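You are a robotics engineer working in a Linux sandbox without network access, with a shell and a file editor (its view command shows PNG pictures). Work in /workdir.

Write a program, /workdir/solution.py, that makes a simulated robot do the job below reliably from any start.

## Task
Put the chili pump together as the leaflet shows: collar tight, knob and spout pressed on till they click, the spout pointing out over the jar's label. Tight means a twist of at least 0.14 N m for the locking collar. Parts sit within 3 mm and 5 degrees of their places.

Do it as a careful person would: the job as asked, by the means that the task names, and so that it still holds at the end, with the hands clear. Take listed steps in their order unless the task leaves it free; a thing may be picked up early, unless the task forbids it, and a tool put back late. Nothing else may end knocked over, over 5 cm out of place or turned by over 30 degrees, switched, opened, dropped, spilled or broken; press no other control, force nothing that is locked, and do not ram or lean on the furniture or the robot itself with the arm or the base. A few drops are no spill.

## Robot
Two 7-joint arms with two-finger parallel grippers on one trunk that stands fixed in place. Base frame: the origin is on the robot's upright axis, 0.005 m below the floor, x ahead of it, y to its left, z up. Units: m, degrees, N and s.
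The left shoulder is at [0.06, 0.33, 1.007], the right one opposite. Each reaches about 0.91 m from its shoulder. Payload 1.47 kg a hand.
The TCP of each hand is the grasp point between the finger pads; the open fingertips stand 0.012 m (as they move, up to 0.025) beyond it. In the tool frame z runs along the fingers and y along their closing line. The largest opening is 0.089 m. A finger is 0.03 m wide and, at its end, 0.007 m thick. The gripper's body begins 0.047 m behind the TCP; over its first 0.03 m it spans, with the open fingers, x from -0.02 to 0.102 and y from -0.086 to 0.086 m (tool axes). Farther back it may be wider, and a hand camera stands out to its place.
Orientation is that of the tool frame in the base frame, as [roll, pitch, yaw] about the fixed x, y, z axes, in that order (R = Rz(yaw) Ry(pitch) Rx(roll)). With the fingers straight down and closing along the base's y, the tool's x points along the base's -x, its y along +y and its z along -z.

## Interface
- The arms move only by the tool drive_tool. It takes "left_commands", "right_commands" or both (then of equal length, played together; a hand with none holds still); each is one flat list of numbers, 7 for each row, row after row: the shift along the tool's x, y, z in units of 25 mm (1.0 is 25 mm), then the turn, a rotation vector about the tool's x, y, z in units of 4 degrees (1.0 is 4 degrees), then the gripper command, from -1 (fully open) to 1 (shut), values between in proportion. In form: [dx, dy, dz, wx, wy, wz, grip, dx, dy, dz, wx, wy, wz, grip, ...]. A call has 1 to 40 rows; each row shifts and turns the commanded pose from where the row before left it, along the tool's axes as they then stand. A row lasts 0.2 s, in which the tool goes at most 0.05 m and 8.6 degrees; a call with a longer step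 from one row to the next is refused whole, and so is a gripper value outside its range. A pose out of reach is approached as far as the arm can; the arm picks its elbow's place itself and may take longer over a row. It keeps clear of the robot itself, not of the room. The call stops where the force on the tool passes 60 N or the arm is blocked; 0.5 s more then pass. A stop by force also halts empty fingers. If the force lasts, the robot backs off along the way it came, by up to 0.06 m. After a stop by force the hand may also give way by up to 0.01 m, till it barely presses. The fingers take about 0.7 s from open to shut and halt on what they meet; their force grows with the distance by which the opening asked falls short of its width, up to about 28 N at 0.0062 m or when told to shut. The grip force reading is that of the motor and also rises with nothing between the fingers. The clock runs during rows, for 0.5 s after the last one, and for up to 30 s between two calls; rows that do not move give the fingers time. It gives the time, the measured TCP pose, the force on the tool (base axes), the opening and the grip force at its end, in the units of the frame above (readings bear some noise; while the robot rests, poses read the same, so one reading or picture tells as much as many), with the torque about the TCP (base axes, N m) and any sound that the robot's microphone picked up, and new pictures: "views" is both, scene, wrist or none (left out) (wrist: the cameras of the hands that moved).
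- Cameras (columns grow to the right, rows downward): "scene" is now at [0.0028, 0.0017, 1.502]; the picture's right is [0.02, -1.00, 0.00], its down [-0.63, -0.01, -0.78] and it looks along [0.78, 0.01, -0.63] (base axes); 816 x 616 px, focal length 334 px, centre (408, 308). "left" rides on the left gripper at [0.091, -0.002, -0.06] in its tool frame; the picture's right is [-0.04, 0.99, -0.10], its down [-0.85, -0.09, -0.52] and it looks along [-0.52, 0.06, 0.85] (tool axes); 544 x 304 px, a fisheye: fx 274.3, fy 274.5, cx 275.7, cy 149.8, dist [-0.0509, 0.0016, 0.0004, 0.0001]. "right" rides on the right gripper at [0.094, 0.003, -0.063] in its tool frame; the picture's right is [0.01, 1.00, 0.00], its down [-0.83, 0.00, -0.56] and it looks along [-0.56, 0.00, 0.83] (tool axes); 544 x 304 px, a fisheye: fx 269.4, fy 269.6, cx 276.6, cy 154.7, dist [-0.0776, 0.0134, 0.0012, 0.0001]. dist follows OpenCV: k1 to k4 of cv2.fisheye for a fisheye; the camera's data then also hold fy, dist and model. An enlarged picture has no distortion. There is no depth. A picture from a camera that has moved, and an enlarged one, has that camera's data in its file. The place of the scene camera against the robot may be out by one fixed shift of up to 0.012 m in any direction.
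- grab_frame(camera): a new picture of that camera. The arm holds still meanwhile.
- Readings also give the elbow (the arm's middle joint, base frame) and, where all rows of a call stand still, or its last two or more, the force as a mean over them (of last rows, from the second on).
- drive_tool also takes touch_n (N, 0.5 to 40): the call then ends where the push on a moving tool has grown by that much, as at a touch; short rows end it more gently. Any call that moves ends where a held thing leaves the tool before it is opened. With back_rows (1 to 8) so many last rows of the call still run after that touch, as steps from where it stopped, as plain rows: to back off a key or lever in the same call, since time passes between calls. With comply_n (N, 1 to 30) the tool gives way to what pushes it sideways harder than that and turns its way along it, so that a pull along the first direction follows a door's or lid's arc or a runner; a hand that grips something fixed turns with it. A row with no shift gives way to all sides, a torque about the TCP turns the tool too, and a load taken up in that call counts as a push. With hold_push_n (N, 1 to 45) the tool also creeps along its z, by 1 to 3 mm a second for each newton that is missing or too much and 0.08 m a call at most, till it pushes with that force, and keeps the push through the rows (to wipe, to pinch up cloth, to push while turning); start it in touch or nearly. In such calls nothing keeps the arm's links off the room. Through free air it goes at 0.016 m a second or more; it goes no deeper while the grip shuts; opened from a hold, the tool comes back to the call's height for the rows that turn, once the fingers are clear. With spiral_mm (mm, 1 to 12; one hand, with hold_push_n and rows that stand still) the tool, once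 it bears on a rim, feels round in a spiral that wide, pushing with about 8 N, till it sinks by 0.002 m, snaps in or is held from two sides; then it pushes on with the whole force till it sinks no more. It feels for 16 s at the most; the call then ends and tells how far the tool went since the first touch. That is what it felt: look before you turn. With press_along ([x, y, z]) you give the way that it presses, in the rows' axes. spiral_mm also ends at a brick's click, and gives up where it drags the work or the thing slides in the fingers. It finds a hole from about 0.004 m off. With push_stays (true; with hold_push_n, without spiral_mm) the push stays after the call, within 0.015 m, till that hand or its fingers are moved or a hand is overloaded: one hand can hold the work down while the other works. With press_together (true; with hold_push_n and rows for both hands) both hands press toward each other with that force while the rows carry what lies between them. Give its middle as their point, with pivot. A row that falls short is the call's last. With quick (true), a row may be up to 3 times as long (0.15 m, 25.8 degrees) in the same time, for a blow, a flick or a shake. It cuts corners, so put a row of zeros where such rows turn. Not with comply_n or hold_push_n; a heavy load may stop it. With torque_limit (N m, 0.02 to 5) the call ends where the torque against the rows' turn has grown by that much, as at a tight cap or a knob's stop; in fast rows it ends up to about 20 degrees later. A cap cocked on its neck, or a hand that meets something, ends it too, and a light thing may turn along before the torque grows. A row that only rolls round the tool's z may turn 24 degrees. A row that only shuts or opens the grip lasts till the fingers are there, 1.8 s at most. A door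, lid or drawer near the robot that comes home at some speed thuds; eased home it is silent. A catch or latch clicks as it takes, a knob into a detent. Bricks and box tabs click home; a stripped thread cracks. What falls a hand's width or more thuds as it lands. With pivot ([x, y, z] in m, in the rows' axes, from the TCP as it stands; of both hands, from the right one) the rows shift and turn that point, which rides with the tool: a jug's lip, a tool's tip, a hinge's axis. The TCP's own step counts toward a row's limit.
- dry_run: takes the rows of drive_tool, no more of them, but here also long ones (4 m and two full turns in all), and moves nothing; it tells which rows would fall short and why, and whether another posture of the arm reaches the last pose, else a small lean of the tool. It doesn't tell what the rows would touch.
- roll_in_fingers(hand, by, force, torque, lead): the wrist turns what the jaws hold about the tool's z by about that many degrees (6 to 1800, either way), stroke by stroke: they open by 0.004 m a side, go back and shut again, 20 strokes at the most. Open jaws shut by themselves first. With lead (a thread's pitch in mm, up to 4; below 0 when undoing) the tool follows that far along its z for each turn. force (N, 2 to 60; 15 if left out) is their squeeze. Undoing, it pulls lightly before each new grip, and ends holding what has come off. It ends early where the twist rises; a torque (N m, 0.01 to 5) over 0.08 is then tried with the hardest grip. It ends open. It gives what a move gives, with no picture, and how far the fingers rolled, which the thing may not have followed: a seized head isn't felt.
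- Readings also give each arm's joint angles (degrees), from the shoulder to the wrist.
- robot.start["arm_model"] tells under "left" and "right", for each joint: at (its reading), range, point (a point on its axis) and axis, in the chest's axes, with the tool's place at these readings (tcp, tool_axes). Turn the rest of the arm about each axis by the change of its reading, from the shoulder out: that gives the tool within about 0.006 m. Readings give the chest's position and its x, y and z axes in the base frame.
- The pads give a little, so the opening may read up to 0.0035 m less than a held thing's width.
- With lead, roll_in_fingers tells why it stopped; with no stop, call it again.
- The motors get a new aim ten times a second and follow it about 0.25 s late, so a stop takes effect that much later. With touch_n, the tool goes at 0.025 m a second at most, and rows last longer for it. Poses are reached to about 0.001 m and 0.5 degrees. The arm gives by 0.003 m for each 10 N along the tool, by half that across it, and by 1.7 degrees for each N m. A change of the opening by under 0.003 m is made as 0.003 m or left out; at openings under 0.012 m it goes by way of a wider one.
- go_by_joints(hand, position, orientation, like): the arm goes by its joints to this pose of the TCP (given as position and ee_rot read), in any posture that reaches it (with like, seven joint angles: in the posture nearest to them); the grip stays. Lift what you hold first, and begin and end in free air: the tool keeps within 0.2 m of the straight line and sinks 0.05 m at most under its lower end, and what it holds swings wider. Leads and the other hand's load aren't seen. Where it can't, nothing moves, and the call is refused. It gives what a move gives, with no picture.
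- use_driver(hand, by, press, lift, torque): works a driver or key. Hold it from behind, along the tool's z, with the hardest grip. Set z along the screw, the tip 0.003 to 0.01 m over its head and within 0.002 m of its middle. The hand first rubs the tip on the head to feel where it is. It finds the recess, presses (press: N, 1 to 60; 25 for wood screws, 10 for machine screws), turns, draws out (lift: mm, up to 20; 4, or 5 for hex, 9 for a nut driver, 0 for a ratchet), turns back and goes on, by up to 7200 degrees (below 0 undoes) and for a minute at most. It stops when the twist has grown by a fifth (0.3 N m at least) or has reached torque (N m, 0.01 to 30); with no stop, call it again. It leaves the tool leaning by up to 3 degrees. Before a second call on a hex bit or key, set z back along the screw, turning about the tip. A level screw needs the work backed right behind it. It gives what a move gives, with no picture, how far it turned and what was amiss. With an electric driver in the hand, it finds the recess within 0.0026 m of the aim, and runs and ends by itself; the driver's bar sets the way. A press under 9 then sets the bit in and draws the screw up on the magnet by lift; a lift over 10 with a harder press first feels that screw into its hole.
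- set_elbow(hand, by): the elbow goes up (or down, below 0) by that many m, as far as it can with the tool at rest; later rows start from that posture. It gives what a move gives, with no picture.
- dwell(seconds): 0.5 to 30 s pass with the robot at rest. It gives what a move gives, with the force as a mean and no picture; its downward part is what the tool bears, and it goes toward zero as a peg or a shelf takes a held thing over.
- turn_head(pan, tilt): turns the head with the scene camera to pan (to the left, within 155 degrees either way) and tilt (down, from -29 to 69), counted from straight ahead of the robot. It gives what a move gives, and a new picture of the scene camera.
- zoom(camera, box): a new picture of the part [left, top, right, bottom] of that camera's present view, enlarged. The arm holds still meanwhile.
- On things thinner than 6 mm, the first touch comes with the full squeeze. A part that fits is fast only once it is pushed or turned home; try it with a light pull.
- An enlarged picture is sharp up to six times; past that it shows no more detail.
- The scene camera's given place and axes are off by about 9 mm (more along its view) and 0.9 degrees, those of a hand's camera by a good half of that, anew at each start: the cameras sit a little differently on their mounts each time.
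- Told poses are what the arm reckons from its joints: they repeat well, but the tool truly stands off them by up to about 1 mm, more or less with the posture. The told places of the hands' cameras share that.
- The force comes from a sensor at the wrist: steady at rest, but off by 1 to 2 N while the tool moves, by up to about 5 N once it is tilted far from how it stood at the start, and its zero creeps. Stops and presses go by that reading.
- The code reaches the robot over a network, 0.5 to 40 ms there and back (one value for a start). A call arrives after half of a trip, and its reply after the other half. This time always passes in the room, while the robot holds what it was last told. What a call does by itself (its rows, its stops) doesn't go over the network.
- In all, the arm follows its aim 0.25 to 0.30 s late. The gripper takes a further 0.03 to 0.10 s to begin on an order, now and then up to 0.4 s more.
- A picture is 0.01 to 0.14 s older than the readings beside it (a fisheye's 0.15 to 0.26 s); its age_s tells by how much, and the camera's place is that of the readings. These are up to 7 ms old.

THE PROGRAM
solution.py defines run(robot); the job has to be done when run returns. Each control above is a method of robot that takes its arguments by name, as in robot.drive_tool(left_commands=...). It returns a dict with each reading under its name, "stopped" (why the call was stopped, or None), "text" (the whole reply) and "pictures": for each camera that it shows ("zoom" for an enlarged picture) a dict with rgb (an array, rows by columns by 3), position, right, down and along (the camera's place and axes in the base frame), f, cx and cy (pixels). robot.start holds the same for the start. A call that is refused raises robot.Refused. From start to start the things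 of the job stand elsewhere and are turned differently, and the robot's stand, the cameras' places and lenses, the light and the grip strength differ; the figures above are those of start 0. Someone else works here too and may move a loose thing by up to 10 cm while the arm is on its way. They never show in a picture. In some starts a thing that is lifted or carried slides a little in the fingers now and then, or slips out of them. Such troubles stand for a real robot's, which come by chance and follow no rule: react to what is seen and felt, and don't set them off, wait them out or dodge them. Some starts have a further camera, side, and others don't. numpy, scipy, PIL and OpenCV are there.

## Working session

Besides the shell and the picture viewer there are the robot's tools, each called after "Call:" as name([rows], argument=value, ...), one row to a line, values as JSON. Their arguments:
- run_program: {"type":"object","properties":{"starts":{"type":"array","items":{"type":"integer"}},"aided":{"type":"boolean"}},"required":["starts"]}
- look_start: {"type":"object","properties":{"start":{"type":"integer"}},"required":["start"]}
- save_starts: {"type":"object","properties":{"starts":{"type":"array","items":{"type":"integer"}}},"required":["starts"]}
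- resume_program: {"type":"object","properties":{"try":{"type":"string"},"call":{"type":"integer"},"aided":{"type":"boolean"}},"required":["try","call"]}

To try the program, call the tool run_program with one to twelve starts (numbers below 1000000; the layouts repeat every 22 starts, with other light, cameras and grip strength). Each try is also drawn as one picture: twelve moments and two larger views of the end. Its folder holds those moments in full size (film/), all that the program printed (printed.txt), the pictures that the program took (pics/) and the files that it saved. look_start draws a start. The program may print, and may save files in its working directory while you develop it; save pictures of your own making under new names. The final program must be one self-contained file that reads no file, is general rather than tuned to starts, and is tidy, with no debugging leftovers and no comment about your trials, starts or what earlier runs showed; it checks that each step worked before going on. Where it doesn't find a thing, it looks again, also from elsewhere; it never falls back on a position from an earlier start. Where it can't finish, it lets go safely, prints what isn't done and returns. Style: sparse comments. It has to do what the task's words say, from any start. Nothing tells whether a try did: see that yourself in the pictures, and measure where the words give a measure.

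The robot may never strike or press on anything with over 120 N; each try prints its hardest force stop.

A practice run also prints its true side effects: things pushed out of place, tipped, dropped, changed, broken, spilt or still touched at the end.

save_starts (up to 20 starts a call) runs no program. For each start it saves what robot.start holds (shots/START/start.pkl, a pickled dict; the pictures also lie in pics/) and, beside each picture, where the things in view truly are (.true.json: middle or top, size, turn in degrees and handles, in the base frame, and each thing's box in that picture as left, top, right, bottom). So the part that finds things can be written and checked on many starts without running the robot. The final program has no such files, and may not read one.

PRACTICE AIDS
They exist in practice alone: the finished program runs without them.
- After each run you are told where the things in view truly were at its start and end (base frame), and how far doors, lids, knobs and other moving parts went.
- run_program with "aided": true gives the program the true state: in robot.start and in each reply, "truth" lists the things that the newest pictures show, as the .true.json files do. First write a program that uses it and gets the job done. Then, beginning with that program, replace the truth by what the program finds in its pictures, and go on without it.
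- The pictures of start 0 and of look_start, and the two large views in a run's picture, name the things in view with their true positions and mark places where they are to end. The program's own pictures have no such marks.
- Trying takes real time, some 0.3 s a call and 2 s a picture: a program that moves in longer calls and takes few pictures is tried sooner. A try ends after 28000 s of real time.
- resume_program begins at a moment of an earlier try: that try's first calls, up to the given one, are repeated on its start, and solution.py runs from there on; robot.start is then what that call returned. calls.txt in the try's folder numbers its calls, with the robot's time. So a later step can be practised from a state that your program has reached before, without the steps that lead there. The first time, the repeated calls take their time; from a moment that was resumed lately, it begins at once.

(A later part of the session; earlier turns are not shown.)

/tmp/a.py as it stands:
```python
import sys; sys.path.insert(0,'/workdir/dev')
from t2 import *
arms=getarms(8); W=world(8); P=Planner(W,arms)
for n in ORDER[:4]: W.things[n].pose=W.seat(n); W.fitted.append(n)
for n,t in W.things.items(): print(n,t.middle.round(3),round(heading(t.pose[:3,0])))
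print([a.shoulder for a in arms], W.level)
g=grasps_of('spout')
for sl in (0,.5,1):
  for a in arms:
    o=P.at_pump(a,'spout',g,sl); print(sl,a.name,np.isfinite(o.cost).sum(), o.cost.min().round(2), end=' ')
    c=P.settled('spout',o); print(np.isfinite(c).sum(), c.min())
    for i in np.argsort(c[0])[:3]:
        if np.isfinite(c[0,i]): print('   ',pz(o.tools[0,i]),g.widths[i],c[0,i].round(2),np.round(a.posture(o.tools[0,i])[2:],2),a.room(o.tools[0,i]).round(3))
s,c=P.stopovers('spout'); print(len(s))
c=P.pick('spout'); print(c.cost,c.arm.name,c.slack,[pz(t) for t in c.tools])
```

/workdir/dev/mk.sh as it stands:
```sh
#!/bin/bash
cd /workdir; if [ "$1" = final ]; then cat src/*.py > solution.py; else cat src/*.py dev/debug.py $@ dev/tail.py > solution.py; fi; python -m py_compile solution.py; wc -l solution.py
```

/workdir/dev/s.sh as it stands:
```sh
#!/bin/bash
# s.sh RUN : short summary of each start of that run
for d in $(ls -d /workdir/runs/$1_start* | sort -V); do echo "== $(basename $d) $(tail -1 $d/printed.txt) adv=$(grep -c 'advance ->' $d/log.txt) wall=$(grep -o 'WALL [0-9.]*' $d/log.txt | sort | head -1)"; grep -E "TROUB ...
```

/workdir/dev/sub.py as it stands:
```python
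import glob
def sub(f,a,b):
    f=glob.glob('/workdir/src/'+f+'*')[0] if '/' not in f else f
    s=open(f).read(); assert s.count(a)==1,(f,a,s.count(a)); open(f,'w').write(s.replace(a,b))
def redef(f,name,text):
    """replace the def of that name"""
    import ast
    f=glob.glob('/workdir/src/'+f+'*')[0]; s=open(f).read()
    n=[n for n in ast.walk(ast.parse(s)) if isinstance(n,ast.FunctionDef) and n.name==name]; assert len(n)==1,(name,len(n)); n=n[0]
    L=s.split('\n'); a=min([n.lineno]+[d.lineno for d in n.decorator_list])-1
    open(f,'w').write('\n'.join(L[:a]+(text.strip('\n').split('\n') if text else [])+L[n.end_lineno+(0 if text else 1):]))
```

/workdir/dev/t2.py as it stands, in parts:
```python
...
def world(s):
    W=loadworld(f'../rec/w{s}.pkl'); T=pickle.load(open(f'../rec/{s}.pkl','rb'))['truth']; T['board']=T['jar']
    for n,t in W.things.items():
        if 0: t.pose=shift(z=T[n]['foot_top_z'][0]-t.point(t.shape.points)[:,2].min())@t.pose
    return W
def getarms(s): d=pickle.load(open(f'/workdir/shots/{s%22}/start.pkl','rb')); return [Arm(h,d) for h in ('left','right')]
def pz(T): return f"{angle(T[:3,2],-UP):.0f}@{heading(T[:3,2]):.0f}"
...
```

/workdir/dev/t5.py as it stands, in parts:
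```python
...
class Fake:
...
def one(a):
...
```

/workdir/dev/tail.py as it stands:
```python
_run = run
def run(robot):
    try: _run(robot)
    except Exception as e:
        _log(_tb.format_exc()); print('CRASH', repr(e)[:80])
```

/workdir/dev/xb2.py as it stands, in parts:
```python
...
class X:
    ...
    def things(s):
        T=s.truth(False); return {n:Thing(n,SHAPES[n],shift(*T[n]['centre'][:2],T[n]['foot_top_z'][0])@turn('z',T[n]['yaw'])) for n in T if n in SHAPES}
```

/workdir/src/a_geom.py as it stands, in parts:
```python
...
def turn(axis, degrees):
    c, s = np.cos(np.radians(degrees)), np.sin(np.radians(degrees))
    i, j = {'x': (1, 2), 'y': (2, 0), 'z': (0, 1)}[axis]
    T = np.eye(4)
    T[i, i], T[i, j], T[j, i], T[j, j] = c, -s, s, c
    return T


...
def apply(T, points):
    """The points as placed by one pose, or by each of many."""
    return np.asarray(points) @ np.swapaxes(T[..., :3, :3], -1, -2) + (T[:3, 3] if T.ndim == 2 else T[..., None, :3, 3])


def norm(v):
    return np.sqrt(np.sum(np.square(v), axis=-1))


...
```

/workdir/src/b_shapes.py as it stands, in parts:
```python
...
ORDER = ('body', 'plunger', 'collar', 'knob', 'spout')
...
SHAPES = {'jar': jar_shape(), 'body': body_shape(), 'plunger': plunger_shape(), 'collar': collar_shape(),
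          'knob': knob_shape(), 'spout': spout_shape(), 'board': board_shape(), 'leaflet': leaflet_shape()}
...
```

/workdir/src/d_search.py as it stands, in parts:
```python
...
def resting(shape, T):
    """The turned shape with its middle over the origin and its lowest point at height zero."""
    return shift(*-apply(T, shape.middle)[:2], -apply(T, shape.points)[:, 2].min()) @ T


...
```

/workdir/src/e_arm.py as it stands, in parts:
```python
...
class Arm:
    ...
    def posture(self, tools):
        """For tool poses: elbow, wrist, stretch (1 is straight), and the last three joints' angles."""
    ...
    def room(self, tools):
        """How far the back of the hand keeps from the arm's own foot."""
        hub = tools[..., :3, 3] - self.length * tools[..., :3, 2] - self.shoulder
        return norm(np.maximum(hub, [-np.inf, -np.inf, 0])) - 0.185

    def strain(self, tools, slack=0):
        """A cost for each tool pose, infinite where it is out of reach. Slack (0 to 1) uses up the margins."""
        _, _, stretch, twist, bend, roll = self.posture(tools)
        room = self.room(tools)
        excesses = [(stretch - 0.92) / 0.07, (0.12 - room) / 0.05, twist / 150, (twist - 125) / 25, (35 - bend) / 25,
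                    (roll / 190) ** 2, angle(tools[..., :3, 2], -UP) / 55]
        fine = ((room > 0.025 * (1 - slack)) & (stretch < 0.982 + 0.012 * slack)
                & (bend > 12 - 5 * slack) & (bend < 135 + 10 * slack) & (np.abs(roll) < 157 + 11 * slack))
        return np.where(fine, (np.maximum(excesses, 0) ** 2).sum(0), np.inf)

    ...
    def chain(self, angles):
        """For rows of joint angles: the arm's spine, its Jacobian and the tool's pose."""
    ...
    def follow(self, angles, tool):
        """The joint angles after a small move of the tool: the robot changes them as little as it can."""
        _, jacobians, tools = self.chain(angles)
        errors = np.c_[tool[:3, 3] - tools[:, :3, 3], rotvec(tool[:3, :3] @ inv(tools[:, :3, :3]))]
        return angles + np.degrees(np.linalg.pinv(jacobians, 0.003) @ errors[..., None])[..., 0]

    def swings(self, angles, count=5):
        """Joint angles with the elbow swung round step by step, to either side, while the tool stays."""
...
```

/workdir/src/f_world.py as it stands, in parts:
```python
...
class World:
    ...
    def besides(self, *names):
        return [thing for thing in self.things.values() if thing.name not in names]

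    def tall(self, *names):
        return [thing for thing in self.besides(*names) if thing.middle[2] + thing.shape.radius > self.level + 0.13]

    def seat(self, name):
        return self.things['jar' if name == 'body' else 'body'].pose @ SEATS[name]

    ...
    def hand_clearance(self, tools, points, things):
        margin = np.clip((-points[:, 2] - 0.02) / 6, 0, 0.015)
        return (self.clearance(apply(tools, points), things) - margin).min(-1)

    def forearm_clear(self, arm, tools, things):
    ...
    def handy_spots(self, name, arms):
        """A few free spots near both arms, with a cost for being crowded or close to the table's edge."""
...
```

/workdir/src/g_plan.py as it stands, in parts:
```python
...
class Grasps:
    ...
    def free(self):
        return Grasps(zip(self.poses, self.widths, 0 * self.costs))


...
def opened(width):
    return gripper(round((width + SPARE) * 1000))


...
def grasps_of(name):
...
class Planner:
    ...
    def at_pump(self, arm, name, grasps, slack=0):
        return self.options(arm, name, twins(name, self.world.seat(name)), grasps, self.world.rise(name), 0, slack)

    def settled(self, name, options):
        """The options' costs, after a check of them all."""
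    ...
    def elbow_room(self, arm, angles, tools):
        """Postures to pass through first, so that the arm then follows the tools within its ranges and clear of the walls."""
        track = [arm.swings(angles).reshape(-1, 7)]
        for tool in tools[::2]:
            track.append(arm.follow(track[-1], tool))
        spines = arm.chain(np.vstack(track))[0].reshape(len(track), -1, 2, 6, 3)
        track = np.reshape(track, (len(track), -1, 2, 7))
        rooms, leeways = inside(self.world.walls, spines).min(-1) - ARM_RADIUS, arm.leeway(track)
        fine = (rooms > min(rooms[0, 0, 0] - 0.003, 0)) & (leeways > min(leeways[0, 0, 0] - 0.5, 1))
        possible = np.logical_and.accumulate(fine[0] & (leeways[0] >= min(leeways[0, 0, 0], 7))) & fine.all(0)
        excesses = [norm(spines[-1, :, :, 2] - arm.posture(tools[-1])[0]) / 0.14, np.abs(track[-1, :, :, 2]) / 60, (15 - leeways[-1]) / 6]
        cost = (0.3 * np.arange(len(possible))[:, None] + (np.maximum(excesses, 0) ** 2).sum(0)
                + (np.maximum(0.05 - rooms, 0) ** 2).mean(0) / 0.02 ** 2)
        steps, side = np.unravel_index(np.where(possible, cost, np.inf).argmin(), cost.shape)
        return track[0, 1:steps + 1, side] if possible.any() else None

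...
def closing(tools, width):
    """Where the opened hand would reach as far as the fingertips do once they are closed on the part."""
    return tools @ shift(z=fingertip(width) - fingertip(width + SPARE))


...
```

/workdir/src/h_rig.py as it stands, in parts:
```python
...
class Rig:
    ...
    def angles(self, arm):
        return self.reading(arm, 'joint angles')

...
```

```bash
cd /workdir/dev; cat >> /tmp/a.py <<'E'
spots,cr=W.handy_spots('spout',arms); print(spots,cr)
a=arms[0]
end=P.settled('spout',P.at_pump(a,'spout',g.free())).min(0)
shape=SHAPES['spout']
stances=np.array([resting(shape,turn('y',x)) for x in (99,-99)])
low=np.array([apply(stances@closing(gr,w),opened(w).corners)[...,2].min(1) for gr,w in zip(g.poses,g.widths)])
ok=np.isfinite(end)&(low.max(1)>.002)
print(ok.sum())
for i in np.flatnonzero(ok): print(g.widths[i],end[i].round(2),low[i].round(4),pz(W.seat('spout')@g.poses[i]),[pz(s@g.poses[i]) for s in stances])
end=P.settled('spout',P.at_pump(a,'spout',g.free(),1)).min(0)
ok=np.isfinite(end)&(low.max(1)>.0)
print(ok.sum())
for i in np.flatnonzero(ok): print(g.widths[i],end[i].round(2),low[i].round(4),pz(W.seat('spout')@g.poses[i]),[pz(s@g.poses[i]) for s in stances],np.round(a.posture(W.seat('spout')@g.poses[i])[2:],1))
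E
python /tmp/a.py | tail -n +18 | head -70
```

```text
    10@-75 0.022 0.15 [  0.65  12.72  53.74 -81.25] 0.309
0.5 right 0 inf 0 inf
1 left 808 0.06 281 0.08889988114325473
    10@-75 0.022 0.09 [  0.65  12.71  53.74 -80.77] 0.309
    10@-75 0.022 0.15 [  0.65  12.71  53.73 -80.29] 0.309
    10@-75 0.022 0.15 [  0.65  12.72  53.74 -81.25] 0.309
1 right 4 6.42 0 inf
0
11.907416083704263 left 0.5 ['39@-89', '60@17']
[[ 0.6843 -0.0195  0.7443]
 [ 0.7143 -0.0945  0.7443]
 [ 0.7593 -0.0045  0.7443]
 [ 0.7293 -0.1695  0.7443]
 [ 0.7743  0.1155  0.7443]
 [ 0.6093  0.2355  0.7543]
 [ 0.7593  0.1905  0.7443]
 [ 0.7893 -0.0795  0.7443]] [0.1279 0.0043 0.     0.0269 0.     1.0987 0.     0.    ]
0
6
0.022 2.1 [-0.2572  0.0022] 40@17 ['139@-180', '59@-0'] [ 0.6  7.4 10.   6.6]
0.022 2.85 [-0.2557  0.0011] 40@17 ['139@-180', '59@-0'] [0.6 8.1 9.8 5.9]
0.022 1.78 [-0.2598  0.0056] 40@17 ['139@-180', '59@-0'] [0.6 8.8 9.5 5.5]
0.022 7.81 [-0.297   0.0019] 60@17 ['159@-180', '39@-0'] [  0.4 171.4  21.    4. ]
0.022 7.83 [-0.2951  0.0003] 60@17 ['159@-180', '39@-0'] [  0.4 171.5  21.2   4. ]
0.022 5.7 [-0.3026  0.0003] 80@32 ['165@-95', '24@-39'] [  0.4 142.8  63.2  11.9]
```

```bash
cd /workdir/dev; cat > /tmp/a.py <<'E'
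import sys; sys.path.insert(0,'/workdir/dev')
from t2 import *
arms=getarms(8); W=world(8); P=Planner(W,arms)
for n in ORDER[:4]: W.things[n].pose=W.seat(n); W.fitted.append(n)
g=grasps_of('spout');a=arms[0]
shape=SHAPES['spout']
stances=np.array([resting(shape,turn('y',x)) for x in (99,-99)])
low=np.array([apply(stances@closing(gr,w),opened(w).corners)[...,2].min(1) for gr,w in zip(g.poses,g.widths)])
seen=set()
for i in np.flatnonzero(low.max(1)>.002):
    T=W.seat('spout')@g.poses[i]
    k=tuple(T[:3,:3].round(2).ravel())
    if T[2,2]>-.3 or k in seen: continue
    seen.add(k)
    print(g.widths[i],g.costs[i].round(1),low[i].round(3),pz(T),[pz(s@g.poses[i]) for s in stances],np.round(a.posture(T)[2:],1),a.room(T).round(2),a.strain(T).round(1),W.forearm_clear(a,T[None],W.tall()),W.hand_clearance(T[None],opened(g.widths[i]).points,W.besides('spout')).round(4))
E
python /tmp/a.py | head -70
```

```text
0.022 1.5 [ 0.008 -0.306] 70@-163 ['29@-180', '169@-0'] [  1.1   3.1 150.1 177. ] 0.55 inf [ True] [-0.0162]
0.022 1.5 [-0.306  0.008] 70@17 ['169@180', '29@0'] [   0.4  173.5   40.9 -177.2] 0.03 inf [ True] [-0.0017]
0.022 1.2 [-0.257  0.002] 40@17 ['139@-180', '59@-0'] [ 0.6  7.4 10.   6.6] 0.12 inf [ True] [0.0048]
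0.022 1.2 [ 0.002 -0.257] 40@-163 ['59@180', '139@0'] [  0.9   1.6 111.1  -1.9] 0.47 0.6 [ True] [0.0048]
0.022 1.2 [-0.282  0.003] 50@17 ['149@-180', '49@-0'] [  0.5 132.7   7.7 -13.9] 0.08 inf [ True] [0.0025]
0.022 1.2 [ 0.003 -0.282] 50@-163 ['49@180', '149@0'] [  1.    2.  130.7  -2.3] 0.5 inf [ True] [0.0025]
0.022 1.2 [-0.298  0.004] 60@17 ['159@-180', '39@-0'] [  0.4 171.6  21.8   4. ] 0.05 8.0 [ True] [0.0007]
0.022 1.2 [ 0.004 -0.298] 60@-163 ['39@180', '159@0'] [  1.    2.6 143.8  -2.8] 0.53 inf [ True] [-0.0168]
0.022 1.2 [-0.304  0.002] 70@17 ['169@-180', '29@-0'] [  0.4 173.3  38.3   2.9] 0.04 9.5 [ True] [0.0065]
0.022 1.2 [ 0.002 -0.304] 70@-163 ['29@180', '169@0'] [  1.1   3.2 151.1  -3.1] 0.54 inf [ True] [-0.0165]
```

```bash
cd /workdir/dev; cat > /tmp/e.py <<'E'
import sys; sys.path.insert(0,'/workdir/dev')
from sub import *
sub('e_',"""        fine = ((room > 0.025 * (1 - slack)) & (stretch < 0.982 + 0.012 * slack)
                & (bend > 12 - 5 * slack) & (bend < 135 + 10 * slack) & (np.abs(roll) < 157 + 11 * slack))
""","""        fine = ((room > 0.025 * (1 - slack)) & (stretch < 0.982 + 0.012 * slack)
                & (bend < 135 + 10 * slack) & (np.abs(roll) < 157 + 11 * slack))
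""")
E
python /tmp/e.py; time P=spout python t5.py
```

```text
 0 |sp r10@57 [0.64 0.01] l29@30 >70@-64 21s
 1 |sp r3@-5 [0.64 0.01] l29@30 >70@-26 21s
 2 |sp r8@73 [ 0.65 -0.38] r31@-105 [ 0.7  -0.41] TOP r9@90 [ 0.69 -0.03] l29@15 >70@-40 58s
 3 |sp r6@66 [ 0.61 -0.16] l29@0 >70@-80 27s
 4 |sp r22@81 [ 0.72 -0.06] l29@0 >70@-43 17s
 5 |sp r30@78 [ 0.65 -0.35] TOP r29@90 >70@-8 LAG178 22s
 6 |sp r41@121 >60@42 6s
 7 |sp r15@105 [ 0.66 -0.43] r49@-90 >50@45 24s
 8 |sp l49@-90 >50@17 2s
 9 |sp r1@152 [ 0.67 -0.43] r31@-105 [ 0.71 -0.45] TOP r1@-75 [ 0.68 -0.1 ] l29@-75 >70@-60 36s
10 |sp r10@130 [ 0.66 -0.43] r31@-105 [ 0.67 -0.31] TOP r29@-120 >70@66 32s
11 |sp r2@-46 [ 0.72 -0.14] r49@75 >50@126 23s
12 |sp r2@-66 [ 0.71 -0.32] r29@-75 >70@63 17s
13 |sp r16@78 [ 0.61 -0.09] l29@30 >70@-53 23s
14 |sp r2@72 [0.62 0.04] l29@60 >70@-28 17s
15 |sp r8@50 [ 0.73 -0.17] l49@-0 >50@-98 16s
16 |sp r31@-15 [ 0.64 -0.09] r21@-75 [ 0.75 -0.35] TOP r15@-10 [ 0.77 -0.39] r29@-60 >70@70 56s
17 |sp l17@56 [0.63 0.48] l49@-45 >50@-89 25s
18 |sp r21@24 [ 0.67 -0.01] l29@30 >70@-93 17s
19 |sp r33@24 [ 0.69 -0.3 ] TOP r49@-90 >50@27 24s
21 |sp l39@-72 >60@-22 2s
real	4m19.808s
user	7m33.100s
sys	0m29.992s
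```

```bash
cd /workdir/dev; cat > /tmp/a.py <<'E'
import sys; sys.path.insert(0,'/workdir/dev')
import t5
from t5 import *
t5.PARTS=['spout']; t5.SEED=0
d0=Fake.drive_tool
def d(s,**k):
    n='left' if 'left_commands' in k else 'right'; q=s.q[n].copy(); T=s.T[n].copy(); m=len(s.log)
    r=d0(s,**k)
    if len(s.log)>m:
        s.q[n]=q; s.T[n]=T
        for row in np.reshape(k[n+'_commands'],(-1,7)):
            d0(s,**{n+'_commands':row}); print(s.q[n].round(),s.T[n][:3,3].round(3),pz(s.T[n]),np.round(s.arms[n].posture(s.T[n])[2:],1),np.linalg.svd(s.arms[n].chain(s.q[n][None])[1])[1][0,-1].round(4))
        import traceback; traceback.print_stack(limit=8); sys.exit()
    return r
Fake.drive_tool=d
print(t5.one((5,0)))
E
python /tmp/a.py | head -70
```

```text
[  34.   60.   49.   74. -116.   87.  115.] [0.565 0.222 0.914] 70@-8 [  0.9  83.2  63.2 118.7] 0.1195
[  34.   60.   49.   75. -116.   87.  115.] [0.562 0.22  0.918] 70@-8 [  0.9  83.2  63.3 118.9] 0.1218
[  34.   60.   49.   75. -116.   87.  115.] [0.562 0.22  0.918] 70@-8 [  0.9  83.2  63.3 118.9] 0.1218
[  33.   59.   49.   77. -115.   87.  116.] [0.56  0.217 0.921] 70@-8 [  0.9  83.3  63.3 119.1] 0.1241
[  32.   57.   50.   79. -115.   87.  116.] [0.555 0.212 0.928] 70@-8 [  0.9  83.4  63.4 119.5] 0.1282
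[  32.   56.   50.   80. -114.   88.  116.] [0.553 0.209 0.931] 70@-8 [  0.9  83.4  63.5 119.6] 0.13
[  31.   54.   51.   82. -113.   88.  117.] [0.548 0.204 0.938] 70@-8 [  0.9  83.4  63.6 119.9] 0.1336
[  30.   53.   51.   84. -113.   88.  117.] [0.543 0.199 0.945] 70@-8 [  0.9  83.4  63.7 120.1] 0.1366
[  29.   51.   52.   86. -112.   89.  117.] [0.539 0.194 0.952] 70@-8 [  0.9  83.3  63.9 120.3] 0.1393
[  28.   49.   53.   88. -111.   89.  118.] [0.534 0.189 0.959] 70@-8 [  0.8  83.3  64.  120.4] 0.1415
[  26.   47.   54.   91. -110.   89.  118.] [0.527 0.181 0.969] 70@-8 [  0.8  83.1  64.3 120.4] 0.1441
[  25.   45.   55.   94. -108.   89.  118.] [0.52  0.173 0.979] 70@-8 [  0.8  82.9  64.5 120.4] 0.1457
[  23.   42.   56.   96. -107.   89.  118.] [0.513 0.165 0.989] 70@-8 [  0.8  82.7  64.8 120.2] 0.1462
[  22.   40.   58.   98. -105.   89.  118.] [0.506 0.157 1.   ] 70@-8 [  0.8  82.4  65.1 120. ] 0.1457
[  20.   37.   59.  100. -104.   89.  118.] [0.498 0.15  1.01 ] 70@-8 [  0.8  82.   65.5 119.6] 0.144
[  18.   34.   61.  103. -102.   89.  118.] [0.489 0.139 1.024] 70@-8 [  0.8  81.5  66.  119. ] 0.1397
[  16.   31.   63.  105. -100.   88.  118.] [0.482 0.132 1.034] 70@-8 [  0.8  81.1  66.4 118.5] 0.1348
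[ 11.  27.  66. 108. -97.  86. 120.] [0.475 0.118 1.044] 69@-8 [  0.7  80.1  65.6 119.6] 0.1246
[  5.  22.  70. 111. -93.  81. 123.] [0.47  0.102 1.051] 67@-7 [  0.7  78.6  63.3 122.3] 0.1079
[ -3.  17.  74. 115. -88.  75. 126.] [0.465 0.086 1.058] 65@-6 [  0.7  77.   61.1 124.7] 0.0834
[-15.   8.  81. 118. -81.  66. 128.] [0.46  0.07  1.065] 64@-5 [  0.7  75.1  58.9 126.7] 0.0445
[-66. -59.  99. 125. -29.   4. 115.] [0.455 0.054 1.072] 62@-4 [  0.7  73.   56.7 128.4] 0.1703
[-14. -34.  62. 132. -29.  29. 105.] [0.451 0.038 1.079] 60@-3 [  0.6  70.6  54.5 129.6] 0.1207
[-18. -33.  64. 131. -30.  29. 107.] [0.446 0.022 1.086] 58@-2 [  0.6  67.8  52.4 130.4] 0.1173
[-11. -34.  55. 134. -25.  29. 106.] [0.44  0.002 1.094] 56@-1 [  0.6  63.8  50.  130.8] 0.1246
[ -6. -35.  49. 136. -21.  29. 104.] [ 0.435 -0.014  1.101] 54@0 [  0.6  60.1  48.3 130.6] 0.1327
[ -2. -36.  44. 138. -17.  30. 103.] [ 0.43  -0.03   1.108] 52@2 [  0.6  55.9  46.8 129.9] 0.1424
[  3. -38.  37. 139. -13.  32. 101.] [ 0.424 -0.05   1.117] 50@4 [  0.6  50.   45.4 128.4] 0.1557
[  6. -40.  33. 140.  -9.  34. 100.] [ 0.419 -0.067  1.124] 48@5 [  0.5  44.9  44.8 126.8] 0.1665
[  9. -42.  28. 141.  -6.  36.  99.] [ 0.414 -0.083  1.131] 46@7 [  0.5  39.3  44.7 125. ] 0.1766
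[ 11. -44.  24. 141.  -2.  39.  98.] [ 0.408 -0.103  1.139] 44@9 [  0.5  32.1  45.2 122.3] 0.187
[ 12. -46.  20. 141.   1.  42.  98.] [ 0.404 -0.119  1.146] 43@11 [  0.5  26.2  46.3 120.1] 0.1933
[ 13. -48.  17. 141.   3.  45.  98.] [ 0.399 -0.135  1.153] 41@13 [  0.5  20.4  47.8 117.7] 0.1976
[ 13. -49.  13. 140.   5.  50.  98.] [ 0.393 -0.155  1.162] 39@16 [  0.5  13.3  50.5 114.6] 0.2009
[ 13. -50.  10. 139.   7.  53.  99.] [ 0.388 -0.171  1.169] 38@19 [  0.5   7.8  53.2 111.9] 0.2022
[ 13. -51.   7. 138.   8.  57. 100.] [ 0.383 -0.187  1.176] 37@21 [  0.5   2.6  56.4 109.1] 0.2025
[ 12. -52.   5. 136.  10.  61. 101.] [ 0.378 -0.203  1.182] 35@24 [  0.6   2.4  60.  106.2] 0.2021
[ 11. -52.   2. 134.  11.  65. 102.] [ 0.374 -0.219  1.189] 34@27 [  0.6   7.2  64.  103.4] 0.201
[ 10. -52.  -0. 132.  12.  68. 103.] [ 0.369 -0.235  1.196] 33@31 [  0.6  11.7  68.4 100.9] 0.1994
[ 10. -51.  -3. 130.  12.  72. 104.] [ 0.364 -0.251  1.203] 32@34 [ 0.6 16.  73.2 98.8] 0.1972  File "/tmp/a.py", line 16, in <module>
    print(t5.one((5,0)))
  File "/workdir/dev/t5.py", line 64, in one
    try: J.park(*rig.arms)
  File "/workdir/src/j_job.py", line 56, in park
    self.travel(arm, arm.rest)
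  File "/workdir/src/j_job.py", line 46, in travel
    stopped = rig.drive(arm, tools[np.round((len(tools) - 1) * time ** 2 * (3 - 2 * time)).astype(int)])
  File "/workdir/src/h_rig.py", line 69, in drive
    return self.rows(arm, [*steps, np.zeros(6)], **options)
  File "/workdir/src/h_rig.py", line 63, in rows
    stopped = self.call('drive_tool', **commands, **options)['stopped']
  File "/workdir/src/h_rig.py", line 29, in call
    reply = getattr(self.robot, control)(**arguments)
  File "/tmp/a.py", line 13, in d
    import traceback; traceback.print_stack(limit=8); sys.exit()
```

```bash
cd /workdir/dev; cat > /tmp/e.py <<'E'
import sys; sys.path.insert(0,'/workdir/dev')
from sub import *
sub('g_',"""        excesses = [norm(spines[-1, :, :, 2] - arm.posture(tools[-1])[0]) / 0.14, np.abs(track[-1, :, :, 2]) / 60, (15 - leeways[-1]) / 6]
""","""        excesses = [norm(spines[-1, :, :, 2] - arm.posture(tools[-1])[0]) / 0.14, np.abs(track[-1, :, :, 2]) / 60,
                    (15 - leeways[-1]) / 6, (np.abs(np.diff(track, axis=0)).max((0, 3)) - 7) / 4]
""")
E
python /tmp/e.py; time P=spout python t5.py 5 8 6 21
```

```text
 5 |sp r30@78 [ 0.65 -0.35] TOP r29@90 >70@-8 LAG178 22s
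 8 |sp l49@-90 >50@17 2s
 6 |sp r41@121 >60@42 6s
21 |sp l39@-72 >60@-22 2s
real	0m26.756s
user	0m34.471s
sys	0m1.707s
```

```bash
cd /workdir/dev; cat > /tmp/a.py <<'E'
import sys; sys.path.insert(0,'/workdir/dev')
import t5
from t5 import *
t5.PARTS=['spout']; t5.SEED=0
e0=Planner.elbow_room
def e(s,arm,angles,tools):
    r=e0(s,arm,angles,tools)
    track = [arm.swings(angles).reshape(-1, 7)]
    for tool in tools[::2]: track.append(arm.follow(track[-1], tool))
    track=np.array(track)
    print(arm.name,angles.round(),None if r is None else len(r),np.abs(np.diff(track,axis=0)).max((0,2)).round(), 'J3',track[0,:,2].round())
    return r
Planner.elbow_room=e
print(t5.one((5,0)))
E
python /tmp/a.py | cut -c1-220
```

```text
left [  69.  -37.  -40.  126.  -23.   85. -143.] 2 [3. 3. 3. 3. 3. 3. 3. 3. 3. 3. 3. 3.] J3 [-40. -40. -46. -31. -49. -21. -50. -10. -48.   2. -44.  13.]
right [  66.  -20.  -36.  116.  -12.   81. -147.] 1 [3. 3. 3. 3. 3. 3. 3. 3. 3. 3. 3. 3.] J3 [-36. -36. -46. -24. -53. -12. -57.   1. -58.  14. -56.  26.]
left [-39. -40.  22. 118.  14. 100. 121.] 0 [2. 2. 2. 2. 2. 2. 2. 2. 2. 2. 2. 2.] J3 [ 22.  22.  14.  29.   5.  34.  -4.  36. -13.  36. -22.  34.]
right [-21. -37.  12. 118.   7.  98. 130.] 0 [2. 2. 2. 2. 2. 2. 1. 2. 2. 2. 2. 1.] J3 [ 12.  12.   3.  21.  -6.  28. -15.  33. -23.  36. -30.  36.]
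right [-12. -48.  -7. 133.  23.  85. 100.] 0 [ 5.  5.  5.  5.  5.  5.  7.  5.  5. 13.  5.  5.] J3 [ -7.  -7. -15.   0. -21.   8. -27.  15. -31.  20. -33.  24.]
right [ 1. 51.  2. 73. 34. 54. 77.] 1 [2. 2. 2. 2. 2. 2. 2. 2. 2. 2. 2. 2.] J3 [  2.   2. -11.  15. -24.  27. -37.  38. -50.  48. -63.  58.]
right [ 40.  64. -24.  68. -40.  88. 128.] 0 [3. 3. 3. 3. 3. 3. 2. 2. 3. 3. 3. 3.] J3 [-24. -24. -10. -36.   4. -49.  18. -60.  31. -71.  44. -81.]
right [-19.  39.  10.  91.  26.  59.  63.] 1 [4. 4. 4. 4. 4. 4. 3. 3. 3. 3. 3. 3.] J3 [ 10.  10.  23.  -3.  35. -17.  46. -30.  56. -43.  65. -56.]
right [ 67.  49. -19.  64. -65.  54. 102.] 0 [1. 1. 1. 1. 1. 1. 1. 1. 1. 1. 1. 1.] J3 [-19. -19.  -5. -33.   9. -45.  24. -56.  38. -66.  52. -75.]
right [ 74.  52. -21.  74. -69.  54. 116.] None [ 4.  4.  4.  4.  4. 11.  4.  5.  5.  4.  6.  4.] J3 [-21. -21.  -7. -34.   7. -45.  21. -56.  35. -64.  49. -72.]
right [ 74.  52. -21.  74. -69.  54. 116.] None [4. 4. 4. 4. 4. 6. 4. 5. 4. 4. 7. 4.] J3 [-21. -21.  -7. -34.   7. -45.  21. -56.  35. -64.  49. -72.]
right [ 74.  52. -21.  74. -69.  54. 116.] None [ 3.  3.  3.  3.  3.  7.  3.  5.  4.  4. 12.  3.] J3 [-21. -21.  -7. -34.   7. -45.  21. -56.  35. -64.  49. -72.]
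right [ 74.  52. -21.  74. -69.  54. 116.] None [ 3.  3.  3.  3.  3.  6.  3.  5.  4.  4. 13.  3.] J3 [-21. -21.  -7. -34.   7. -45.  21. -56.  35. -64.  49. -72.]
right [ 74.  52. -21.  74. -69.  54. 116.] None [ 4.  4.  4.  4.  4. 43.  4.  5.  4.  4. 10.  4.] J3 [-21. -21.  -7. -34.   7. -45.  21. -56.  35. -64.  49. -72.]
right [ 74.  52. -21.  74. -69.  54. 116.] None [ 3.  3.  3.  3.  3. 11.  3.  5.  4.  4. 11.  3.] J3 [-21. -21.  -7. -34.   7. -45.  21. -56.  35. -64.  49. -72.]
right [ 74.  52. -21.  74. -69.  54. 116.] None [  3.   3.   3.   3.   3.   6.   3.   4.   3.   3. 173.   3.] J3 [-21. -21.  -7. -34.   7. -45.  21. -56.  35. -64.  49. -72.]
right [ 74.  52. -21.  74. -69.  54. 116.] None [  3.   3.   3.   3.   3.   6.   3.   4.   3.   3. 110.   3.] J3 [-21. -21.  -7. -34.   7. -45.  21. -56.  35. -64.  49. -72.]
right [ 74.  52. -21.  74. -69.  54. 116.] None [ 3.  3.  3.  3.  3.  6.  3.  5.  4.  3. 13.  3.] J3 [-21. -21.  -7. -34.   7. -45.  21. -56.  35. -64.  49. -72.]
right [ 74.  52. -21.  74. -69.  54. 116.] None [ 3.  3.  3.  3.  3.  6.  3.  5.  4.  3. 13.  3.] J3 [-21. -21.  -7. -34.   7. -45.  21. -56.  35. -64.  49. -72.]
right [ 74.  52. -21.  74. -69.  54. 116.] None [ 3.  3.  3.  3.  3.  9.  3.  4.  3.  3. 30.  3.] J3 [-21. -21.  -7. -34.   7. -45.  21. -56.  35. -64.  49. -72.]
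right [ 74.  52. -21.  74. -69.  54. 116.] None [ 3.  3.  3.  3.  3.  6.  3.  4.  3.  3. 75.  3.] J3 [-21. -21.  -7. -34.   7. -45.  21. -56.  35. -64.  49. -72.]
right [ 74.  52. -21.  74. -69.  54. 116.] None [ 3.  3.  3.  3.  3.  6.  3.  4.  3.  3. 45.  3.] J3 [-21. -21.  -7. -34.   7. -45.  21. -56.  35. -64.  49. -72.]
right [ 74.  52. -21.  74. -69.  54. 116.] None [ 3.  3.  3.  3.  3.  9.  3.  4.  3.  3. 37.  3.] J3 [-21. -21.  -7. -34.   7. -45.  21. -56.  35. -64.  49. -72.]
right [ 74.  52. -21.  74. -69.  54. 116.] 5 [ 3.  3.  3.  3.  3.  6.  3.  4.  3.  3. 30.  3.] J3 [-21. -21.  -7. -34.   7. -45.  21. -56.  35. -64.  49. -72.]
 5 |sp r30@78 [ 0.65 -0.35] TOP r29@90 >70@-8 LAG178 27s
```

```bash
cd /workdir/dev; cat > /tmp/e.py <<'E'
import sys; sys.path.insert(0,'/workdir/dev')
from sub import *
sub('g_',"""        excesses = [norm(spines[-1, :, :, 2] - arm.posture(tools[-1])[0]) / 0.14, np.abs(track[-1, :, :, 2]) / 60,
                    (15 - leeways[-1]) / 6, (np.abs(np.diff(track, axis=0)).max((0, 3)) - 7) / 4]
""","""        possible &= np.abs(np.diff(track, axis=0)).max((0, 3)) < 15  # no whirl through a singular posture
        excesses = [norm(spines[-1, :, :, 2] - arm.posture(tools[-1])[0]) / 0.14, np.abs(track[-1, :, :, 2]) / 60, (15 - leeways[-1]) / 6]
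""")
E
python /tmp/e.py; time P=spout python t5.py 5 7
```

```text
 5 |sp r30@78 [ 0.65 -0.35] TOP r29@90 >70@-8 LAG10 24s
 7 |sp r15@105 [ 0.66 -0.43] r49@-90 >50@45 23s
real	0m29.386s
user	0m48.915s
sys	0m2.749s
```

```bash
cd /workdir; dev/mk.sh
```

```text
2185 solution.py
```

Call:
run_program(starts=[30,24,52,49,100,101,102,103,104,105,106,107], aided=true)

```text
start 30: the program ran to its end; ended at 490 s after 466 calls; force stops 0; side effects: none; picture: runs/038_start30/film.png
truly, at the start (base frame, m): pump jar middle [0.527, 0.41, 0.807], turned -163.0 degrees; pump body middle [0.571, 0.249, 0.836], turned -74.0 degrees; pump plunger middle [0.645, 0.158, 0.805], turned -151.0 degrees; locking collar middle [0.722, 0.125, 0.759], turned 45.0 degrees; plunger knob middle [0.626, 0.104, 0.766], turned -1.0 degrees; pump spout middle [0.695, 0.028, 0.753], turned 98.0 degrees; pump leaflet middle [0.753, 0.601, 0.877], turned -93.0 degrees
truly, at the end (base frame, m): pump jar middle [0.53, 0.41, 0.807], turned -163.0 degrees; pump body middle [0.529, 0.41, 0.843], turned -163.0 degrees; pump plunger middle [0.536, 0.386, 0.924], turned -134.0 degrees; locking collar middle [0.537, 0.386, 0.919], turned 60.0 degrees; plunger knob middle [0.536, 0.386, 0.973], turned -14.0 degrees; pump spout middle [0.511, 0.472, 0.91], turned -164.0 degrees
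The pump is put together.

start 24: the program ran to its end; ended at 1057 s after 803 calls; force stops 0; side effects: none; picture: runs/038_start24/film.png
truly, at the start (base frame, m): pump jar middle [0.688, 0.164, 0.808], turned -40.0 degrees; pump body middle [0.66, 0.007, 0.837], turned 94.0 degrees; pump plunger middle [0.718, -0.089, 0.806], turned 130.0 degrees; locking collar middle [0.628, -0.095, 0.765], turned 15.0 degrees; plunger knob middle [0.553, -0.006, 0.757], turned 130.0 degrees; pump spout middle [0.705, -0.184, 0.764], turned -92.0 degrees
truly, at the end (base frame, m): pump jar middle [0.688, 0.164, 0.808], turned -40.0 degrees; pump body middle [0.688, 0.163, 0.844], turned -40.0 degrees; pump plunger middle [0.704, 0.183, 0.925], turned 150.0 degrees; locking collar middle [0.704, 0.182, 0.92], turned 51.0 degrees; plunger knob middle [0.704, 0.183, 0.974], turned 123.0 degrees; pump spout middle [0.647, 0.113, 0.911], turned -37.0 degrees
The pump is put together.

start 52: the program ran to its end; ended at 538 s after 492 calls; force stops 0; side effects: none; picture: runs/038_start52/film.png
truly, at the start (base frame, m): pump jar middle [0.527, 0.41, 0.807], turned -163.0 degrees; pump body middle [0.571, 0.249, 0.836], turned -74.0 degrees; pump plunger middle [0.645, 0.158, 0.805], turned -151.0 degrees; locking collar middle [0.722, 0.125, 0.759], turned 45.0 degrees; plunger knob middle [0.626, 0.104, 0.766], turned -1.0 degrees; pump spout middle [0.694, 0.026, 0.753], turned 98.0 degrees; pump parts board middle [0.597, 0.166, 0.762], turned -76.0 degrees
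truly, at the end (base frame, m): pump jar middle [0.533, 0.41, 0.807], turned -163.0 degrees; pump body middle [0.532, 0.411, 0.843], turned -163.0 degrees; pump plunger middle [0.54, 0.387, 0.924], turned -134.0 degrees; locking collar middle [0.54, 0.387, 0.919], turned 67.0 degrees; plunger knob middle [0.54, 0.387, 0.973], turned -29.0 degrees; pump spout middle [0.512, 0.472, 0.91], turned -162.0 degrees
The pump is put together.

start 49: the program ran to its end; ended at 752 s after 557 calls; force stops 0; side effects: none; picture: runs/038_start49/film.png
truly, at the start (base frame, m): pump jar middle [0.644, 0.246, 0.806], turned -9.0 degrees; pump body middle [0.689, 0.036, 0.835], turned -127.0 degrees; pump plunger middle [0.694, -0.081, 0.804], turned -55.0 degrees; locking collar middle [0.554, -0.017, 0.753], turned -107.0 degrees; plunger knob middle [0.595, -0.177, 0.765], turned -73.0 degrees; pump spout middle [0.72, -0.183, 0.759], turned 31.0 degrees; pump parts board middle [0.656, -0.069, 0.761], turned -120.0 degrees
truly, at the end (base frame, m): pump jar middle [0.653, 0.246, 0.806], turned -11.0 degrees; pump body middle [0.653, 0.245, 0.842], turned -11.0 degrees; pump plunger middle [0.658, 0.27, 0.923], turned -41.0 degrees; locking collar middle [0.658, 0.27, 0.919], turned -82.0 degrees; plunger knob middle [0.658, 0.27, 0.973], turned -26.0 degrees; pump spout middle [0.641, 0.182, 0.91], turned -12.0 degrees
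The pump is put together.

start 100: the program ran to its end; ended at 750 s after 725 calls; force stops 0; side effects: none; picture: runs/038_start100/film.png
truly, at the start (base frame, m): pump jar middle [0.653, 0.182, 0.808], turned -117.0 degrees; pump body middle [0.616, -0.024, 0.837], turned 81.0 degrees; pump plunger middle [0.671, -0.123, 0.806], turned 18.0 degrees; locking collar middle [0.59, -0.161, 0.765], turned -81.0 degrees; plunger knob middle [0.74, -0.09, 0.757], turned -1.0 degrees; pump spout middle [0.748, -0.234, 0.754], turned -6.0 degrees
truly, at the end (base frame, m): pump jar middle [0.67, 0.179, 0.808], turned -117.0 degrees; pump body middle [0.671, 0.179, 0.844], turned -117.0 degrees; pump plunger middle [0.694, 0.168, 0.925], turned 34.0 degrees; locking collar middle [0.693, 0.168, 0.92], turned -50.0 degrees; plunger knob middle [0.693, 0.167, 0.975], turned 12.0 degrees; pump spout middle [0.748, -0.234, 0.754], turned -6.0 degrees
Stopped: the knob does not go home.
Not done: knob, spout.

start 101: the program ran to its end; ended at 1235 s after 724 calls; force stops 0; side effects: none; picture: runs/038_start101/film.png
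truly, at the start (base frame, m): pump jar middle [0.614, 0.053, 0.797], turned 127.0 degrees; pump body middle [0.605, -0.096, 0.825], turned -87.0 degrees; pump plunger middle [0.659, -0.197, 0.794], turned 169.0 degrees; locking collar middle [0.705, -0.225, 0.754], turned -155.0 degrees; plunger knob middle [0.602, -0.188, 0.756], turned -48.0 degrees; pump spout middle [0.583, -0.354, 0.743], turned 174.0 degrees
truly, at the end (base frame, m): pump jar middle [0.615, 0.052, 0.797], turned 126.0 degrees; pump body middle [0.615, 0.052, 0.832], turned 126.0 degrees; pump plunger middle [0.595, 0.037, 0.913], turned -172.0 degrees; locking collar middle [0.595, 0.037, 0.909], turned -78.0 degrees; plunger knob middle [0.595, 0.037, 0.963], turned -104.0 degrees; pump spout middle [0.77, 0.224, 0.752], turned 174.0 degrees
Stopped: no hand can take the spout.
Not done: spout.

start 102: the program ran to its end; ended at 615 s after 532 calls; force stops 0; side effects: none; picture: runs/038_start102/film.png
truly, at the start (base frame, m): pump jar middle [0.753, 0.192, 0.807], turned 151.0 degrees; pump body middle [0.66, 0.024, 0.836], turned 83.0 degrees; pump plunger middle [0.678, -0.087, 0.805], turned 138.0 degrees; locking collar middle [0.602, -0.075, 0.764], turned -16.0 degrees; plunger knob middle [0.582, -0.13, 0.766], turned 107.0 degrees; pump spout middle [0.658, -0.165, 0.763], turned 124.0 degrees; pump parts board middle [0.636, -0.061, 0.762], turned -98.0 degrees
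truly, at the end (base frame, m): pump jar middle [0.76, 0.186, 0.807], turned 142.0 degrees; pump body middle [0.76, 0.187, 0.843], turned 142.0 degrees; pump plunger middle [0.745, 0.167, 0.924], turned 146.0 degrees; locking collar middle [0.744, 0.167, 0.919], turned 27.0 degrees; plunger knob middle [0.745, 0.167, 0.973], turned 129.0 degrees; pump spout middle [0.799, 0.239, 0.91], turned 143.0 degrees
The pump is put together.

start 103: the program ran to its end; ended at 831 s after 743 calls; force stops 0; side effects: none; picture: runs/038_start103/film.png
truly, at the start (base frame, m): pump jar middle [0.665, 0.035, 0.806], turned 82.0 degrees; pump body middle [0.707, -0.176, 0.835], turned 10.0 degrees; pump plunger middle [0.738, -0.28, 0.804], turned 124.0 degrees; locking collar middle [0.629, -0.287, 0.763], turned -87.0 degrees; plunger knob middle [0.628, -0.355, 0.765], turned 173.0 degrees; pump spout middle [0.773, -0.383, 0.757], turned -64.0 degrees
truly, at the end (base frame, m): pump jar middle [0.683, 0.015, 0.806], turned 81.0 degrees; pump body middle [0.684, 0.015, 0.842], turned 81.0 degrees; pump plunger middle [0.659, 0.018, 0.923], turned 164.0 degrees; locking collar middle [0.659, 0.019, 0.918], turned -39.0 degrees; plunger knob middle [0.659, 0.018, 0.973], turned 142.0 degrees; pump spout middle [0.773, -0.383, 0.757], turned -64.0 degrees
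Stopped: the knob does not go home.
Not done: knob, spout.

start 104: the program ran to its end; ended at 1198 s after 918 calls; force stops 0; side effects: none; picture: runs/038_start104/film.png
truly, at the start (base frame, m): pump jar middle [0.658, 0.128, 0.804], turned 70.0 degrees; pump body middle [0.664, -0.09, 0.832], turned 108.0 degrees; pump plunger middle [0.755, -0.165, 0.801], turned 8.0 degrees; locking collar middle [0.64, -0.242, 0.761], turned -79.0 degrees; plunger knob middle [0.729, -0.212, 0.763], turned 64.0 degrees; pump spout middle [0.834, -0.253, 0.755], turned -28.0 degrees; pump parts board middle [0.706, -0.161, 0.759], turned -71.0 degrees
truly, at the end (base frame, m): pump jar middle [0.658, 0.128, 0.804], turned 67.0 degrees; pump body middle [0.666, 0.125, 0.845], turned 67.0 degrees; pump plunger middle [0.638, 0.137, 0.924], turned 29.0 degrees; locking collar middle [0.638, 0.137, 0.919], turned -8.0 degrees; plunger knob middle [0.634, 0.139, 0.973], turned 54.0 degrees; pump spout middle [0.721, 0.102, 0.917], turned 68.0 degrees
Stopped: the jar was not found.
Not done: spout.

start 105: the program ran to its end; ended at 807 s after 697 calls; force stops 0; side effects: none; picture: runs/038_start105/film.png
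truly, at the start (base frame, m): pump jar middle [0.659, 0.332, 0.799], turned 90.0 degrees; pump body middle [0.614, 0.148, 0.827], turned 148.0 degrees; pump plunger middle [0.664, 0.082, 0.796], turned -83.0 degrees; locking collar middle [0.529, 0.085, 0.756], turned 118.0 degrees; pump spout middle [0.635, 0.003, 0.754], turned 17.0 degrees; pump parts board middle [0.617, 0.094, 0.753], turned -81.0 degrees
truly, at the end (base frame, m): pump jar middle [0.662, 0.333, 0.799], turned 89.0 degrees; pump body middle [0.663, 0.332, 0.834], turned 89.0 degrees; pump plunger middle [0.637, 0.333, 0.915], turned -69.0 degrees; locking collar middle [0.638, 0.333, 0.911], turned 146.0 degrees; plunger knob middle [0.637, 0.333, 0.965], turned 10.0 degrees; pump spout middle [0.728, 0.331, 0.902], turned 88.0 degrees
The pump is put together.

start 106: the program ran to its end; ended at 1063 s after 779 calls; force stops 0; side effects: none; picture: runs/038_start106/film.png
truly, at the start (base frame, m): pump jar middle [0.683, 0.198, 0.799], turned 87.0 degrees; pump body middle [0.696, 0.085, 0.816], turned -93.0 degrees; pump plunger middle [0.723, -0.132, 0.796], turned -21.0 degrees; locking collar middle [0.684, -0.205, 0.756], turned 107.0 degrees; plunger knob middle [0.594, -0.154, 0.758], turned 114.0 degrees; pump spout middle [0.8, -0.198, 0.745], turned 150.0 degrees; pump parts board middle [0.68, -0.108, 0.754], turned -95.0 degrees
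truly, at the end (base frame, m): pump jar middle [0.699, 0.19, 0.799], turned 85.0 degrees; pump body middle [0.699, 0.19, 0.834], turned 85.0 degrees; pump plunger middle [0.674, 0.192, 0.915], turned 18.0 degrees; locking collar middle [0.674, 0.192, 0.911], turned -178.0 degrees; plunger knob middle [0.674, 0.192, 0.965], turned 103.0 degrees; pump spout middle [0.764, 0.184, 0.902], turned 85.0 degrees
The pump is put together.

start 107: the program ran to its end; ended at 843 s after 632 calls; force stops 0; side effects: none; picture: runs/038_start107/film.png
truly, at the start (base frame, m): pump jar middle [0.718, 0.147, 0.808], turned 26.0 degrees; pump body middle [0.625, -0.068, 0.836], turned 177.0 degrees; pump plunger middle [0.639, -0.166, 0.805], turned 109.0 degrees; locking collar middle [0.528, -0.148, 0.765], turned 165.0 degrees; plunger knob middle [0.571, -0.19, 0.767], turned -74.0 degrees; pump spout middle [0.702, -0.205, 0.754], turned 20.0 degrees; pump parts board middle [0.603, -0.132, 0.763], turned -109.0 degrees
truly, at the end (base frame, m): pump jar middle [0.724, 0.144, 0.808], turned 26.0 degrees; pump body middle [0.725, 0.144, 0.843], turned 26.0 degrees; pump plunger middle [0.714, 0.167, 0.924], turned 137.0 degrees; locking collar middle [0.714, 0.167, 0.92], turned 165.0 degrees; plunger knob middle [0.714, 0.167, 0.974], turned -54.0 degrees; pump spout middle [0.753, 0.085, 0.911], turned 24.0 degrees
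The pump is put together.
```

```bash
cd /workdir; dev/s.sh 038; for s in 100 103; do grep -n "advance knob" runs/038_start$s/log.txt | head -3; done
```

```text
== 038_start24 The pump is put together. adv=17 wall=WALL 
 471.6 TROUBLE in advance the fingers met something on their way
 511.2 TROUBLE in advance the fingers met something on their way
 588.1 TROUBLE in look_at_load the spout is not in the fingers
 657.9 TROUBLE in travel the spout is not in the fingers
 759.4 TROUBLE in travel the spout is not in the fingers
 868.2 TROUBLE in look_at_load the spout is not in the fingers
== 038_start30 The pump is put together. adv=12 wall=WALL 0.023
== 038_start49 The pump is put together. adv=13 wall=WALL 0.084
 130.6 TROUBLE in travel the body is not in the fingers
== 038_start52 The pump is put together. adv=13 wall=
== 038_start100 Not done: knob, spout. adv=21 wall=
== 038_start101 Not done: spout. adv=11 wall=
 521.7 TROUBLE in look_at_load the spout is not in the fingers
 578.9 TROUBLE in travel the spout is not in the fingers
 684.6 l heard: thud stopped in row 6 (left hand): the held thing left the tool
 684.6 TROUBLE in travel the spout is not in the fingers
 693.6 TROUBLE in pick no hand can take the spout
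 693.6 TROUBLE in pick no hand can take the spout
1063.7 TROUBLE in advance the grip is not as wide as the part
== 038_start102 The pump is put together. adv=13 wall=WALL 0.013
== 038_start103 Not done: knob, spout. adv=21 wall=WALL 
 207.9 TROUBLE in advance the grip is not as wide as the part
== 038_start104 Not done: spout. adv=23 wall=
 855.5 TROUBLE in advance the jar was not found
== 038_start105 The pump is put together. adv=17 wall=WALL 0.085
== 038_start106 The pump is put together. adv=16 wall=
 767.8 TROUBLE in advance the grip is not as wide as the part
 843.0 NOWAY w090
 843.0 TROUBLE in travel there is no clear way
 843.0 TROUBLE in advance the jar was not found
1008.8 NOWAY w103
1008.8 TROUBLE in travel there is no clear way
== 038_start107 The pump is put together. adv=15 wall=WALL 0.044
 483.3 TROUBLE in advance the grip is not as wide as the part
 764.7 NOWAY w085
 764.7 TROUBLE in travel there is no clear way
 764.7 NOWAY w085
 764.7 TROUBLE in travel there is no clear way
258: 406.2  advance knob
288: 444.1  advance knob
306: 468.3  advance knob
270: 440.0  advance knob
305: 496.0  advance knob
329: 541.6  advance knob
```

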